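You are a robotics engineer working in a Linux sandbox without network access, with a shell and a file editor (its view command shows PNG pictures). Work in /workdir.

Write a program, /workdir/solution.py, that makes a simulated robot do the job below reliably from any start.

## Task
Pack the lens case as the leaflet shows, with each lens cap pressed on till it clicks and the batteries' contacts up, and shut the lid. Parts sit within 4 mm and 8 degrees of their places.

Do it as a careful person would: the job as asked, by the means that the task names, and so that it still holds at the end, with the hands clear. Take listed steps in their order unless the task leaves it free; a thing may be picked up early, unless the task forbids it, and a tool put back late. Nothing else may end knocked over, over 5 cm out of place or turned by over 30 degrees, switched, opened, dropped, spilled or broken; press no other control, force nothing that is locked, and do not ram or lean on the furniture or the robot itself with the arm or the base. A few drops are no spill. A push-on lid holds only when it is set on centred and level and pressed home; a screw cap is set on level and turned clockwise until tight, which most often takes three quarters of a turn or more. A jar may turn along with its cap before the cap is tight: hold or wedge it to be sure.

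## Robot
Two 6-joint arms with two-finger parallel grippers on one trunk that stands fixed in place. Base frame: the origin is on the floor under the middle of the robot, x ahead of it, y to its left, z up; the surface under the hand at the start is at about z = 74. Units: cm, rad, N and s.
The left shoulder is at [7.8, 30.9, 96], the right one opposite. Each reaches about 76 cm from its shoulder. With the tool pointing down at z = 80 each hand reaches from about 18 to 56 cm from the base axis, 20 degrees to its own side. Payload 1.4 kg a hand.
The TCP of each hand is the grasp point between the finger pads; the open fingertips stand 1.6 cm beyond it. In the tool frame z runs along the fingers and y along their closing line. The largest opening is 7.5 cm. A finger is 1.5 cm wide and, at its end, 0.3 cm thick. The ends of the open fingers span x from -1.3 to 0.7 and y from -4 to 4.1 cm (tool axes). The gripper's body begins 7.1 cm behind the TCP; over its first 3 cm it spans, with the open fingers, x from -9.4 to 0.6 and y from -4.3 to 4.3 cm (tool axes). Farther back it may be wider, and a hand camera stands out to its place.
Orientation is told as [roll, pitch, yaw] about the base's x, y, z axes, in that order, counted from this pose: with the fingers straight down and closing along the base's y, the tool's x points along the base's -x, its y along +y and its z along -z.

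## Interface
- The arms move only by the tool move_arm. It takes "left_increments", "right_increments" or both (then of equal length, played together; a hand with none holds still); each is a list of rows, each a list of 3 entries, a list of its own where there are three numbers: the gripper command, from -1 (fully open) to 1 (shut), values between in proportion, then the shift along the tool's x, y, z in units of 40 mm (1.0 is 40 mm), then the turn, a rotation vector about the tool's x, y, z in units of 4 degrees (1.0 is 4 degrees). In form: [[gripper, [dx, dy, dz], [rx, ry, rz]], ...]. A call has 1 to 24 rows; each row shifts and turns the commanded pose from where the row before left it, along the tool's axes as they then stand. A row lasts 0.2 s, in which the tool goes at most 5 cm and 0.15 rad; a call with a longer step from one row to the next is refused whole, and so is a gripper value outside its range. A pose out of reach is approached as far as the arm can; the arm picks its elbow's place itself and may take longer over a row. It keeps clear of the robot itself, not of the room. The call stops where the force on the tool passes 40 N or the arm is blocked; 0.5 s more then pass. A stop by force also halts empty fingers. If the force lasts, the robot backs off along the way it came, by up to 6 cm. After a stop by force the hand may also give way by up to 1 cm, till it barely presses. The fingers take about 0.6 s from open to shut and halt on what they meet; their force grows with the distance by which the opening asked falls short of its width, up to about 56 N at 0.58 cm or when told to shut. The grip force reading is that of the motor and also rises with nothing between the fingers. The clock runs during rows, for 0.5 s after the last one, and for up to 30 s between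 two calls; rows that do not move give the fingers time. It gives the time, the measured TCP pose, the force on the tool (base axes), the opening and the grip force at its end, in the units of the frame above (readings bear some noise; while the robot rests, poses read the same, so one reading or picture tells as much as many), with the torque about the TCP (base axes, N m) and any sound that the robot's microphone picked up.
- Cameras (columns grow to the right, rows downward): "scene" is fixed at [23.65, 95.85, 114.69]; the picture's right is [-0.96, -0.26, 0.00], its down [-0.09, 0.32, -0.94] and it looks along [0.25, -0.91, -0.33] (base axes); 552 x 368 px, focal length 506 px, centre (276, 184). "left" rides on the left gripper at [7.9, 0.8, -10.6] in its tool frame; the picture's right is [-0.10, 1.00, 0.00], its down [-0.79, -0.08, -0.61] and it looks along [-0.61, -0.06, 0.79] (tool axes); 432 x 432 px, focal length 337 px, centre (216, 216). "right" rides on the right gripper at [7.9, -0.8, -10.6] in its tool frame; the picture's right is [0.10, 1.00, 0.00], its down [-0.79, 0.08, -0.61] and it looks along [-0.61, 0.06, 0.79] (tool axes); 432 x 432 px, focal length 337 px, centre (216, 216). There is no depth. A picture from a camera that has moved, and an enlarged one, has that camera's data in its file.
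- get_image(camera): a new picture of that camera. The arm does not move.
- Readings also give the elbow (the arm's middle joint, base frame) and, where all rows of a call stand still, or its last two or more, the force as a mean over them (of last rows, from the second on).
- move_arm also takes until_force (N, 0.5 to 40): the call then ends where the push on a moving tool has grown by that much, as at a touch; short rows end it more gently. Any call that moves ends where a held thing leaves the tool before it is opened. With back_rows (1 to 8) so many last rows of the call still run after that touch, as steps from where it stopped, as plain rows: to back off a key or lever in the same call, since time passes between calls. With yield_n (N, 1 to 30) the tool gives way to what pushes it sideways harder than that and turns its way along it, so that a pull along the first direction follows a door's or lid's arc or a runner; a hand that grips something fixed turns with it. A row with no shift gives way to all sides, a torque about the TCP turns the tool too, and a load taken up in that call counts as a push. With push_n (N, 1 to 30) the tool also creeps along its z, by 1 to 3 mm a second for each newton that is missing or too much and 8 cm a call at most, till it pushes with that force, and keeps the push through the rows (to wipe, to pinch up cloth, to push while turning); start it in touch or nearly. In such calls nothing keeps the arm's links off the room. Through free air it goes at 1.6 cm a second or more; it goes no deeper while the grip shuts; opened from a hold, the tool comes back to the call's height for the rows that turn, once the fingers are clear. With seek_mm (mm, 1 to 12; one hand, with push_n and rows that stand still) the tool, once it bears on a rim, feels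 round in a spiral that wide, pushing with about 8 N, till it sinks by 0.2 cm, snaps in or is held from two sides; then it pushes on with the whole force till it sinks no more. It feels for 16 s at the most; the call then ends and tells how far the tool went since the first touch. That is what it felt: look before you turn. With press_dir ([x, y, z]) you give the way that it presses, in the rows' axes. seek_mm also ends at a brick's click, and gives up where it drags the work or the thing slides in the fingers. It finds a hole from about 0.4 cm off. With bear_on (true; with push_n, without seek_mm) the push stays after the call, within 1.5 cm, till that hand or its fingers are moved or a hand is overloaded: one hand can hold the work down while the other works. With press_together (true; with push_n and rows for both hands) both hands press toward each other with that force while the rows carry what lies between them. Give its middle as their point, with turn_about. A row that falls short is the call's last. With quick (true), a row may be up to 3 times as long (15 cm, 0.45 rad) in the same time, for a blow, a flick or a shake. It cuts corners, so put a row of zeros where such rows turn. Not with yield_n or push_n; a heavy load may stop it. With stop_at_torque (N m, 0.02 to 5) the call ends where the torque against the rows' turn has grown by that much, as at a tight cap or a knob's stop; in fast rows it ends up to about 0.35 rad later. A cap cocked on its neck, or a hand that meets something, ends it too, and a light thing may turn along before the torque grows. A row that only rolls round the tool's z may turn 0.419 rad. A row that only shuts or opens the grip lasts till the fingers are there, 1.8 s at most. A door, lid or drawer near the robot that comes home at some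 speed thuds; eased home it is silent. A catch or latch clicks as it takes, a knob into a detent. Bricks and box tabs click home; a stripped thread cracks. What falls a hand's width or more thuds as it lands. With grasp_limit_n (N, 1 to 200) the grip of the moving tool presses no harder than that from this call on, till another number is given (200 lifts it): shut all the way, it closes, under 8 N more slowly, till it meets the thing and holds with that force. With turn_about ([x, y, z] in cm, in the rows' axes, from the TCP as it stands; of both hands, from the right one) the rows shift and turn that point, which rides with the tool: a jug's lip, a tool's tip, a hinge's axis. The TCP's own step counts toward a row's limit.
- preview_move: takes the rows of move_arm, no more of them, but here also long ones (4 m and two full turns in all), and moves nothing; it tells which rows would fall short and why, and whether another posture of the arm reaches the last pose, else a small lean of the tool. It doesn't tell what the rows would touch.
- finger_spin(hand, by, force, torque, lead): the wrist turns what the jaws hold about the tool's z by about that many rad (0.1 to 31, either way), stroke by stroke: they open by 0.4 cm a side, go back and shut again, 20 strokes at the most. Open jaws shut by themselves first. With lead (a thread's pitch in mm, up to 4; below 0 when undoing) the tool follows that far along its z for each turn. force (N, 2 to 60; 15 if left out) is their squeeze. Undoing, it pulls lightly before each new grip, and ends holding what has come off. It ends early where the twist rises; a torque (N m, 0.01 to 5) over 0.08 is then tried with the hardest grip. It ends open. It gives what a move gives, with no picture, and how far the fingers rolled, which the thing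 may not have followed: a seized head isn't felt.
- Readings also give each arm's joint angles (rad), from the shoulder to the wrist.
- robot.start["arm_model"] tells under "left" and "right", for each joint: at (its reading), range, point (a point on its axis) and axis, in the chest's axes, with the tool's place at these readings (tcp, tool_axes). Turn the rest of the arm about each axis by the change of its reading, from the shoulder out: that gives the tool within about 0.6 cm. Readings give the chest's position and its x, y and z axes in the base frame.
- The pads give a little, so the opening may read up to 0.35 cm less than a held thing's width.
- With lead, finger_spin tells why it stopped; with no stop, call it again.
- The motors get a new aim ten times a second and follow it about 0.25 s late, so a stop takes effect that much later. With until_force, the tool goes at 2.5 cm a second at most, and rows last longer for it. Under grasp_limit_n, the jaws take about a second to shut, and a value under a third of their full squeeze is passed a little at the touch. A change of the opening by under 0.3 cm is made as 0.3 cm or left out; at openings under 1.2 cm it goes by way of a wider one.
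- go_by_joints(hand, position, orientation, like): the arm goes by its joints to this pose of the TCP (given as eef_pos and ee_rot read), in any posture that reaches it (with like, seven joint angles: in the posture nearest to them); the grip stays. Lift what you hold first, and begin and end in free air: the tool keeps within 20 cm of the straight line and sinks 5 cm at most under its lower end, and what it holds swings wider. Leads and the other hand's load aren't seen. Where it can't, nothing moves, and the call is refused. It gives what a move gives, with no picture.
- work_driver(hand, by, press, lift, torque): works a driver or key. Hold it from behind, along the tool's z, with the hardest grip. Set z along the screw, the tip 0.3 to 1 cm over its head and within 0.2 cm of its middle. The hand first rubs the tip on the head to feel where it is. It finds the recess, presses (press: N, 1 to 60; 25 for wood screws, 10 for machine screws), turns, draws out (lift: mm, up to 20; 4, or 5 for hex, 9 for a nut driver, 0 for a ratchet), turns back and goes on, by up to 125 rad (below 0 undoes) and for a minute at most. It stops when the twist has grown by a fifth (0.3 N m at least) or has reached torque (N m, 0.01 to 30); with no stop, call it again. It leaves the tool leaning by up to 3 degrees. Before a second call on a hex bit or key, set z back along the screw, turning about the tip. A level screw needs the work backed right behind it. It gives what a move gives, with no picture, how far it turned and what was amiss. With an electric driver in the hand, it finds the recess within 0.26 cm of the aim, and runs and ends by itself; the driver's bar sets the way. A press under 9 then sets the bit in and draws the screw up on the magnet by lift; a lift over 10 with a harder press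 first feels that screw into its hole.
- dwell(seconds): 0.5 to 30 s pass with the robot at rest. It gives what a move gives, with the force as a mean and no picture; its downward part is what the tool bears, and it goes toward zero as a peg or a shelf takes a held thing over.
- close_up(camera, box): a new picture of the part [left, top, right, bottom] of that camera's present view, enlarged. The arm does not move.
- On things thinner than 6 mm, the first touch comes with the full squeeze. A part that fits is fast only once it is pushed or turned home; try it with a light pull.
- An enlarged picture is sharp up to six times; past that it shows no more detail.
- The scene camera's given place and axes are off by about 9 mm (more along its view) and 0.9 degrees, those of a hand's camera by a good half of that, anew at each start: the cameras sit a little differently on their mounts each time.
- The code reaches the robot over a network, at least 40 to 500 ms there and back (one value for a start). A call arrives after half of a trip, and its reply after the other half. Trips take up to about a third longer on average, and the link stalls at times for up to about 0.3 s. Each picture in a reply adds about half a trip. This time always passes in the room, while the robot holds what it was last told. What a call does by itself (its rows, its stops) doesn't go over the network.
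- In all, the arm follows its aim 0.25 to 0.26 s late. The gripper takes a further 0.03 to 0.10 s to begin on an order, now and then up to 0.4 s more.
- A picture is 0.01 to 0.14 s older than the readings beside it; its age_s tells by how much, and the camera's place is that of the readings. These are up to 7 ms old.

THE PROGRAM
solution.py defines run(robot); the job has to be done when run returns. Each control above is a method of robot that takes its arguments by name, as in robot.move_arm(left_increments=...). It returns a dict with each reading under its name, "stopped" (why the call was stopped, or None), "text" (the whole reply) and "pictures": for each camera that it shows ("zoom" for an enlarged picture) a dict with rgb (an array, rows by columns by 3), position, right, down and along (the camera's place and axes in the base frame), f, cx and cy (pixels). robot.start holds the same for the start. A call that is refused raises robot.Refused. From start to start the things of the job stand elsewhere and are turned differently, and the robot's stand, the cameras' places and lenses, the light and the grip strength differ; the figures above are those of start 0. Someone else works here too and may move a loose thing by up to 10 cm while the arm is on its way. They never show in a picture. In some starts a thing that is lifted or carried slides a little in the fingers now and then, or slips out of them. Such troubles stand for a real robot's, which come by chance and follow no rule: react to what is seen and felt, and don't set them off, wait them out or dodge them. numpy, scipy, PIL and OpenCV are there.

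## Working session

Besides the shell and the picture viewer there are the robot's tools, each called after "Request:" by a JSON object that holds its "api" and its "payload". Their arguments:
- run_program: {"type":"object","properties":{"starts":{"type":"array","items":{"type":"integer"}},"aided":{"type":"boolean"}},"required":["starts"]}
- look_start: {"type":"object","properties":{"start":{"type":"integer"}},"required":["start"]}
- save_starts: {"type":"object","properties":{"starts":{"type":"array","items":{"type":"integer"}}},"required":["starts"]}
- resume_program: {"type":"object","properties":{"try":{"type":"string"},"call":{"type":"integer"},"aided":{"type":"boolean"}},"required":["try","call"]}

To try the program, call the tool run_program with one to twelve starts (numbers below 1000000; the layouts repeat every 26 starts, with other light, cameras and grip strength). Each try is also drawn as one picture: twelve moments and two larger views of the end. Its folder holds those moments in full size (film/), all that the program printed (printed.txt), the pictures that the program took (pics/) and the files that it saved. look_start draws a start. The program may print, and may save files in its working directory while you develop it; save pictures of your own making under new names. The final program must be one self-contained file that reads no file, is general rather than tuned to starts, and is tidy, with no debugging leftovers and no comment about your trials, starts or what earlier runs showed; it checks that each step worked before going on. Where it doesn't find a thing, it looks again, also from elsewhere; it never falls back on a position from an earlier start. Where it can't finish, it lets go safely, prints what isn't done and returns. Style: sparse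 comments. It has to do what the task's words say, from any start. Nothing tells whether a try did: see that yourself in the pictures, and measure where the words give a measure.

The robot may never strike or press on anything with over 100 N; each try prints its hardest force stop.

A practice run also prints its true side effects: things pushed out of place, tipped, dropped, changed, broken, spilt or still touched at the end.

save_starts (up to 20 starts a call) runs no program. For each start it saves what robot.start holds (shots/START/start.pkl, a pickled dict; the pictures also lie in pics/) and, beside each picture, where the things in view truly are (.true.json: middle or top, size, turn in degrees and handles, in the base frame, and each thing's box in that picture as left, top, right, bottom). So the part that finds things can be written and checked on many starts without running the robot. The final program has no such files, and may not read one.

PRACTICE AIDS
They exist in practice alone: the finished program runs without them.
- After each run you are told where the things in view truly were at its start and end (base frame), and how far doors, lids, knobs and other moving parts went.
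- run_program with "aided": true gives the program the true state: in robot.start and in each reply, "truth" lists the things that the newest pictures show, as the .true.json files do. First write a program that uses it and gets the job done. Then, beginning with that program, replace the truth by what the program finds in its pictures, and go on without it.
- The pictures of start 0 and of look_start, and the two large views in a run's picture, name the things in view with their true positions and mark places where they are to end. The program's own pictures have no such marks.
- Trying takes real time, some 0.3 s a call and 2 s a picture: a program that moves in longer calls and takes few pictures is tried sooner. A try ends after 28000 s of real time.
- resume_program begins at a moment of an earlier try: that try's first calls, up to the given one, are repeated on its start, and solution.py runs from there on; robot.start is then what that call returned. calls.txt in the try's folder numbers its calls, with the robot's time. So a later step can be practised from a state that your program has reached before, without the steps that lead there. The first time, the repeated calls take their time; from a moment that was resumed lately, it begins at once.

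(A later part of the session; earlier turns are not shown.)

View /workdir/view/b.png

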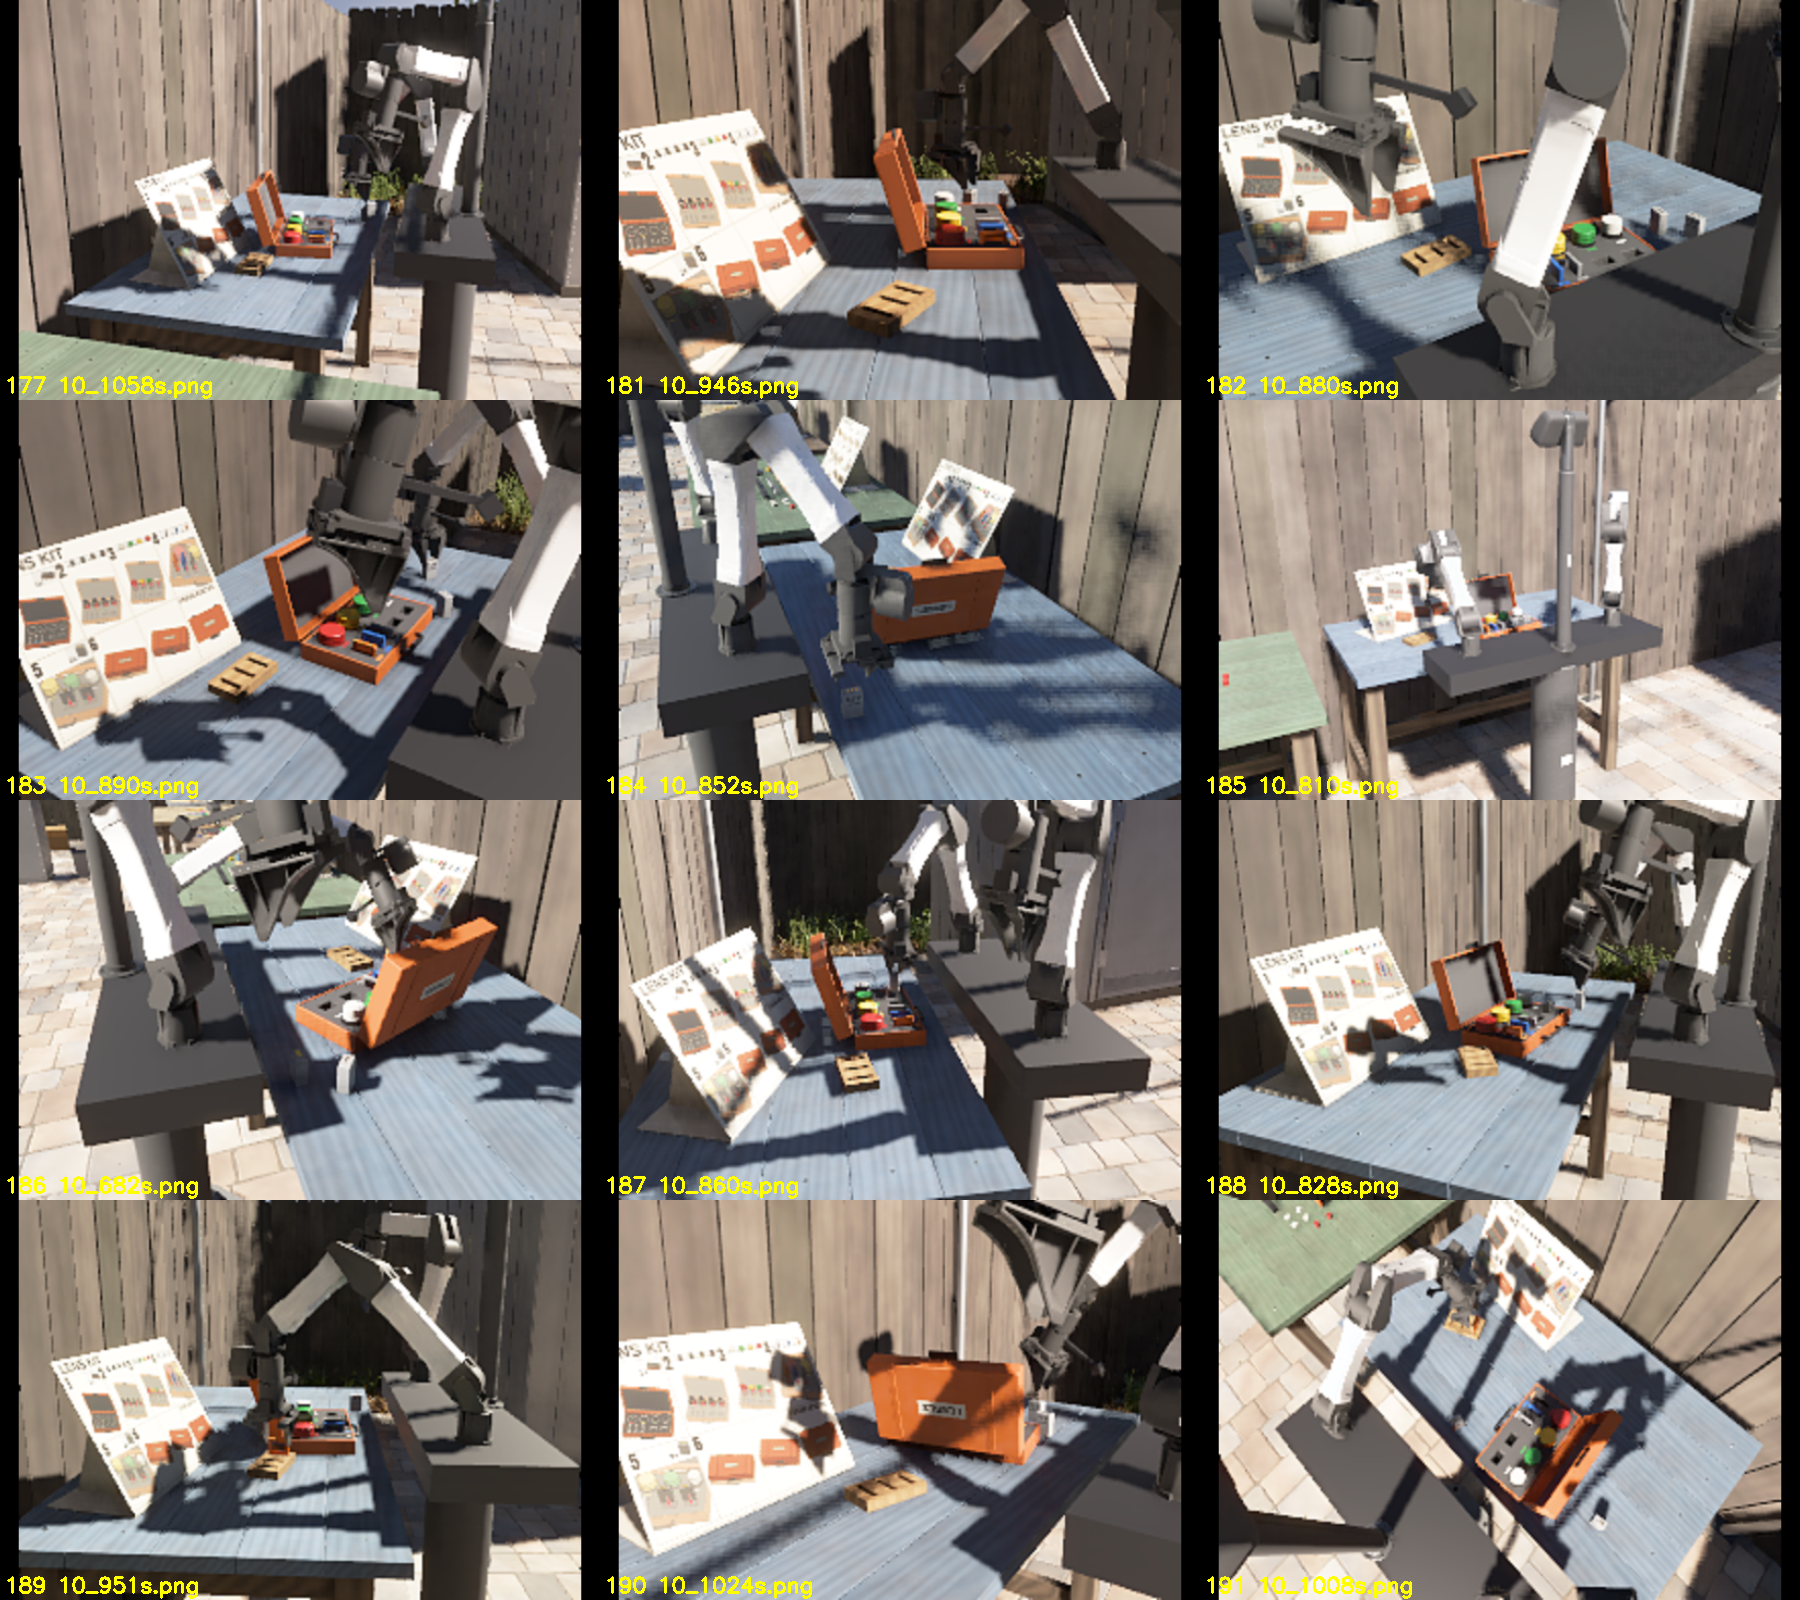

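```bash
cd /workdir && sed -n 2085,2200p solution.py
```

```text
        ups = [up for up in np.linspace(depth + 1, rise(part), 6) if slack(arm.joints(target(up))) > 0]
        arm.travel(arm.joints(target(max(ups, default=depth + 1))))
        goal = self.sight(arm, carry.seat)
        # The camera tells least well how far ahead of it the part is, so further tries are shifted that way.
        for nudge in (0, 0, -0.2, 0.2, 0) if part.kind == 'cap' else (0, 0, -0.3, 0.3, -0.6, 0.6):
            arm.go(target(depth + 1))
            arm.settle(target(depth + 1), 0.2, 0.3)
            goal = shift(*nudge * unit(arm.tool[:3, 0] * [1, 1, 0])) @ self.sight(arm, carry.seat)
            arm.go(target(depth + 0.45), 0.3)
            arm.settle(target(depth + 0.45), 0.1, 0.2)
            if (self.press_on if part.kind == 'cap' else self.slide_in)(arm, target, height):
                arm.line(shift(z=-0.2) @ arm.tool, 0.6)
                self.let_go(arm, 1.0)
                part.seat = carry.seat
                arm.go(shift(z=4) @ arm.tool)
                return part.kind == 'cap' or self.check_seat(arm, part)
            reached = height()
            arm.line(arm.tool, 0.6)
            arm.go(shift(z=depth + 1.2 - height()) @ arm.tool, 0.5)
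            if not -0.5 < reached < depth + 0.9:
                break
            self.check_hold(arm)
        world.adrift = 1.5
        raise Trouble(f'the {part.name} does not go in')

    def check_seat(self, arm, part):
        view = self.view(arm, part.solid(self.world.case @ part.seat).corners(1.0))
        if not (self.world.seated(view, part, part.seat) or any(self.seat_verdicts(part, part.seat))):
            self.lose(part, tumbled=True)

    def slide_in(self, arm, target, height):
        """Lowers the part into its pocket; one that catches on the rim is led back to the middle and wiggled."""
        arm.line(target(DEPTH - 1.8), 0.25)
        aside = np.zeros(3)
        for radius in (0, 0, 0.3, 0.55):
            if height() > DEPTH - 0.7:
                aside = np.clip(aside + (target(0) - arm.tool)[:3, 3] * [1, 1, 0], -1, 1)
                arm.push(shift(*aside) @ target(height()), -5 * EZ, 0.3)
            if height() > DEPTH - 0.7 and radius:
                arm.play([shift(*step) @ arm.aim for step in circle(0, 0, 0, radius, 8)[0]] + [arm.aim])
        if height() < DEPTH - 0.7:
            arm.line(target(-0.7), 0.3)
        if 0.4 <= height() < DEPTH - 0.7:
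            arm.push(target(0), -7 * EZ)
        return height() < 0.5

    def press_on(self, arm, target, height):
        """Presses straight down till the cap clicks; one that stays on the lens's rim is felt round it first."""
        arm.line(target(CAP_DEPTH - 0.5), 0.2)
        arm.push(target(height()), -5 * EZ)
        if height() > CAP_DEPTH - 0.35:
            arm.play([], 3, push_n=12, seek_mm=4, press_dir=(-arm.tool[2, :3]).tolist())
            arm.reset_command()
        for force in (11, 17, 24):
            if 'snap' not in arm.heard and -0.5 < height() < CAP_DEPTH - 0.35:
                arm.push(target(height()), -force * EZ)
        return 'snap' in arm.heard

    def let_go(self, arm, room):
        arm.held.pose, arm.held = arm.tool @ arm.hold, None
        arm.set_width(min(arm.held_width + room, 7.5), 2)
        arm.take_up()

    def set_down(self, carry):
        arm, part = carry.arm, carry.part

        def target(up):
            return shift(z=up) @ self.tool_for(arm, carry.pose, carry.pose @ carry.grip)

        arm.travel(arm.joints(target(2.5)))
        self.check_hold(arm)
        arm.go(target(0.6), 0.6)
        arm.settle(target(0.6), 0.4, 0.25)
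        arm.line(target(-0.7), 0.25)
        arm.line(shift(z=-0.15) @ arm.tool, 0.4)
        rest = target(0) @ arm.hold
        self.let_go(arm, 1.8)
        self.world.lay(part, shift(*(part.pose - rest)[:2, 3]) @ rest)
        arm.go(hover(arm.tool, hover_height(arm.tool)), 0.7)
        if self.inspect(arm, part) is None:
            self.lose(part, tumbled=True)

    def carry(self, carry):
        self.pick(carry)
        (self.set_down if carry.seat is None else self.insert)(carry)

    def draw(self, draw):
        _, arm, part, touch, pull = draw
        self.use(arm)
        arm.set_width(0, 3)
        arm.travel(arm.joints(shift(*pull + 6 * EZ) @ touch))
        arm.go(shift(z=1.5) @ touch, 0.7)
        arm.settle(shift(z=1.5) @ touch, 0.3, 0.4)
        arm.line(touch, 0.3)
        for end in (touch, shift(*pull) @ touch):
            arm.push(end, -4 * EZ, 0.35)
        arm.line(shift(z=0.5) @ arm.tool, 0.6)
        part.failures += 1
        self.mislay(part)
        arm.go(shift(z=5.5) @ arm.tool, 0.7)

    def drag(self, drag):
        world, arm = self.world, drag.arm
        self.use(arm)
        arm.set_width(0, 3)
        # The drag ends early where no one pose of the hand would serve all the way.
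        costs = np.maximum.accumulate([pin_strain(arm, world, case, drag.pocket) for case in (world.case, *drag.poses[::2])])
        last = np.isfinite(costs).any((1, 2, 3)).sum() - 1
        if last < 2:
            raise Trouble('the fingers cannot get at the pocket')
        drag = drag._replace(length=2 * last - 1, poses=drag.poses[:2 * last - 1])
        choice = np.unravel_index(np.argmin(costs[0] + costs[last]), costs[0].shape)

        def pin(way):
            return pin_poses(arm, (world.case @ np.r_[drag.pocket, 0, 1])[:2] + way * drag.way)[choice]
```

```bash
cd /workdir && python - <<'E'
import glob,cv2,numpy as np
rows=[]
for s in [182,184,190]:
    F=sorted(glob.glob(f'runs/070_start{s}/pics/*.png'),key=lambda f:int(f.split('/')[-1].split('_')[0]))
    W=[f for f in F if 'zoom' not in f and 'scene' not in f][-30:]
    W=[W[i] for i in np.linspace(0,len(W)-3,12).astype(int)]
    I=[]
    for f in W:
        im=cv2.resize((255*(cv2.imread(f)/255.)**.75).astype(np.uint8),(300,300),interpolation=cv2.INTER_AREA)
        cv2.putText(im,f'{s} {f.split("/")[-1][:-4]}',(4,292),0,0.55,(0,255,255),2);I.append(im)
    rows+= [np.hstack(I[:6]),np.hstack(I[6:])]
cv2.imwrite('view/c.png',np.vstack(rows))
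E
cmp solution.py runs/070_start191/solution.py && echo "solution.py is the version that was run"; grep -n "#" solution.py | cut -c1-170; grep -n -i -E "open\(|pickle|imwrite|imread|truth|np\.load|np\.save|debug|trial" solution.py | head; grep -n "print(" solution.py; grep -n "^import\|^from" solution.py
```

```text
solution.py is the version that was run
19:# Rigid transforms, as 4 x 4 matrices with any leading axes.
102:# Arm kinematics. side is +1 for the left arm and -1 for the right one.
103:# Joints: heading, shoulder, elbow, wrist pitch, wrist side, roll.
108:# Near the arm's full stretch the joints' friction reads as a large force.
167:# Pictures, and models made of edge points that are matched against them.
394:# The things of the job. A part's frame is at the middle of its foot, the case's at the middle of its foam's top,
395:# with x along the hinge and y toward it.
696:# What is known of the table and of the arms' own errors.
777:        # How far the case may have gone since it was last seen.
936:        # A narrow gap tells a thing's sharp edges from the soft ones of a patch of light.
949:            # Against sunlit table a pale part's outline steps the other way.
1013:        # Poses in which the part could lie still on a level surface come first.
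1040:                # With all attitudes to choose from, a battery's plain outline would fit any shadow.
1102:        # The distance is taken more from what was known than from the size in the picture.
1157:# The arms' shape as balls (x, y, z, radius), and paths that keep it clear of things.
1483:# Finding things.
1731:        # The white cap has to fit best, since a patch of sunlight can pass for it.
1740:# Choosing grips. A grip is the tool's pose in the part's frame; grips are tabled by yaw and by tilt of the hand.
1831:        # A hand that gives way sideways when it presses down would drag the cap off centre.
1844:    # A part that has given trouble is tried with other grips.
1857:# Fetching a cap that lies too far off to be gripped: the shut fingertips bear on its top and draw it nearer.
1873:# Swinging the lid: the open fingers straddle its edge and ride along with it.
1933:# Sliding the case: the shut fingers stand in an empty pocket and pull. It trails like a sledge.
1961:    # Leaning fingers get no purchase in a battery's narrow pocket.
1983:# Taking things and putting them down.
1994:        # What was found in the same place again may merely show badly from here.
2016:            # Only a lens that was taken by its wider ring is worth another try, a little higher.
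2019:        # The closing fingers centre the part and square it up.
2088:        # The camera tells least well how far ahead of it the part is, so further tries are shifted that way.
2190:        # The drag ends early where no one pose of the hand would serve all the way.
2218:            # Fingers that lean against the way would ride out of the pocket unless they bear down.
2274:# Deciding what to do next.
2319:                # A part lying one way round is the same as one lying the other way on the reversed spot.
2575:            # What can't be reached may have been wrongly seen.
388:        trials = pivots @ changes @ inv(pivots) @ poses[:, None]
389:        scores = match(view, model, trials.reshape(-1, 4, 4), 0.8 * move).reshape(len(poses), -1)
390:        poses = trials[np.arange(len(poses)), scores.argmax(1)]
2552:                print(trouble)
2636:        print(trouble)
2639:    print('Not done: ' + ', '.join(packer.undone()) if packer.undone() else 'The case is packed and shut.')
2:import copy
3:import heapq
4:import itertools
5:from collections import namedtuple
6:from contextlib import suppress
8:import cv2
9:import numpy as np
10:from scipy.spatial.transform import Rotation
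```

View /workdir/view/c.png

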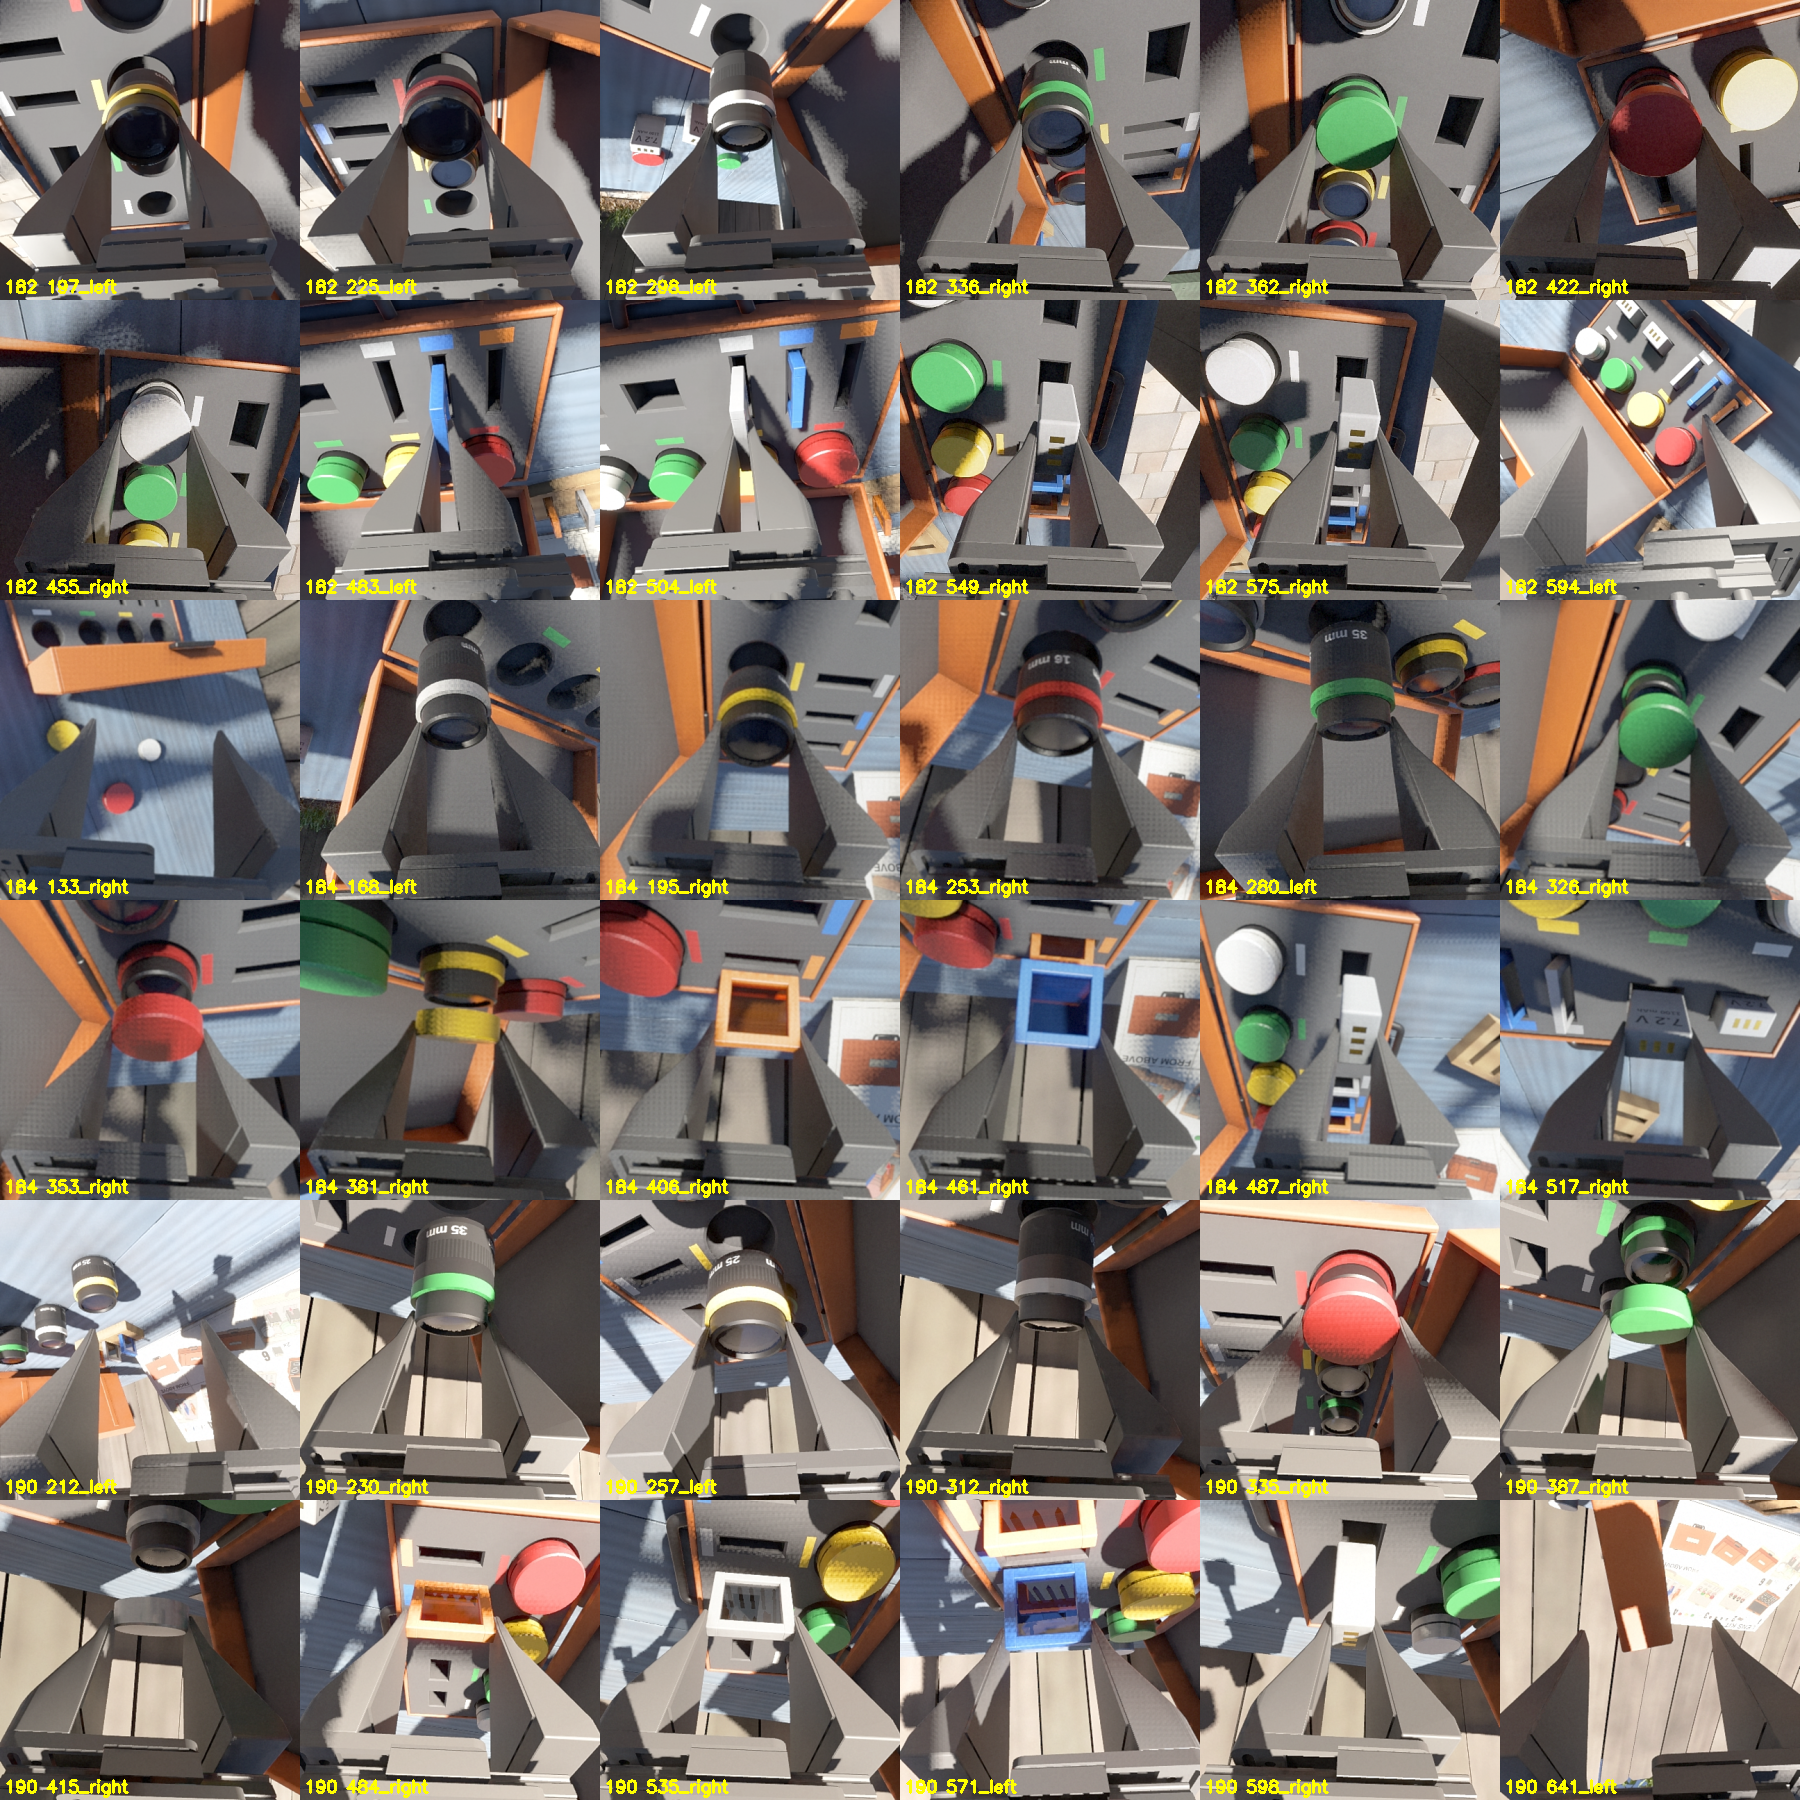

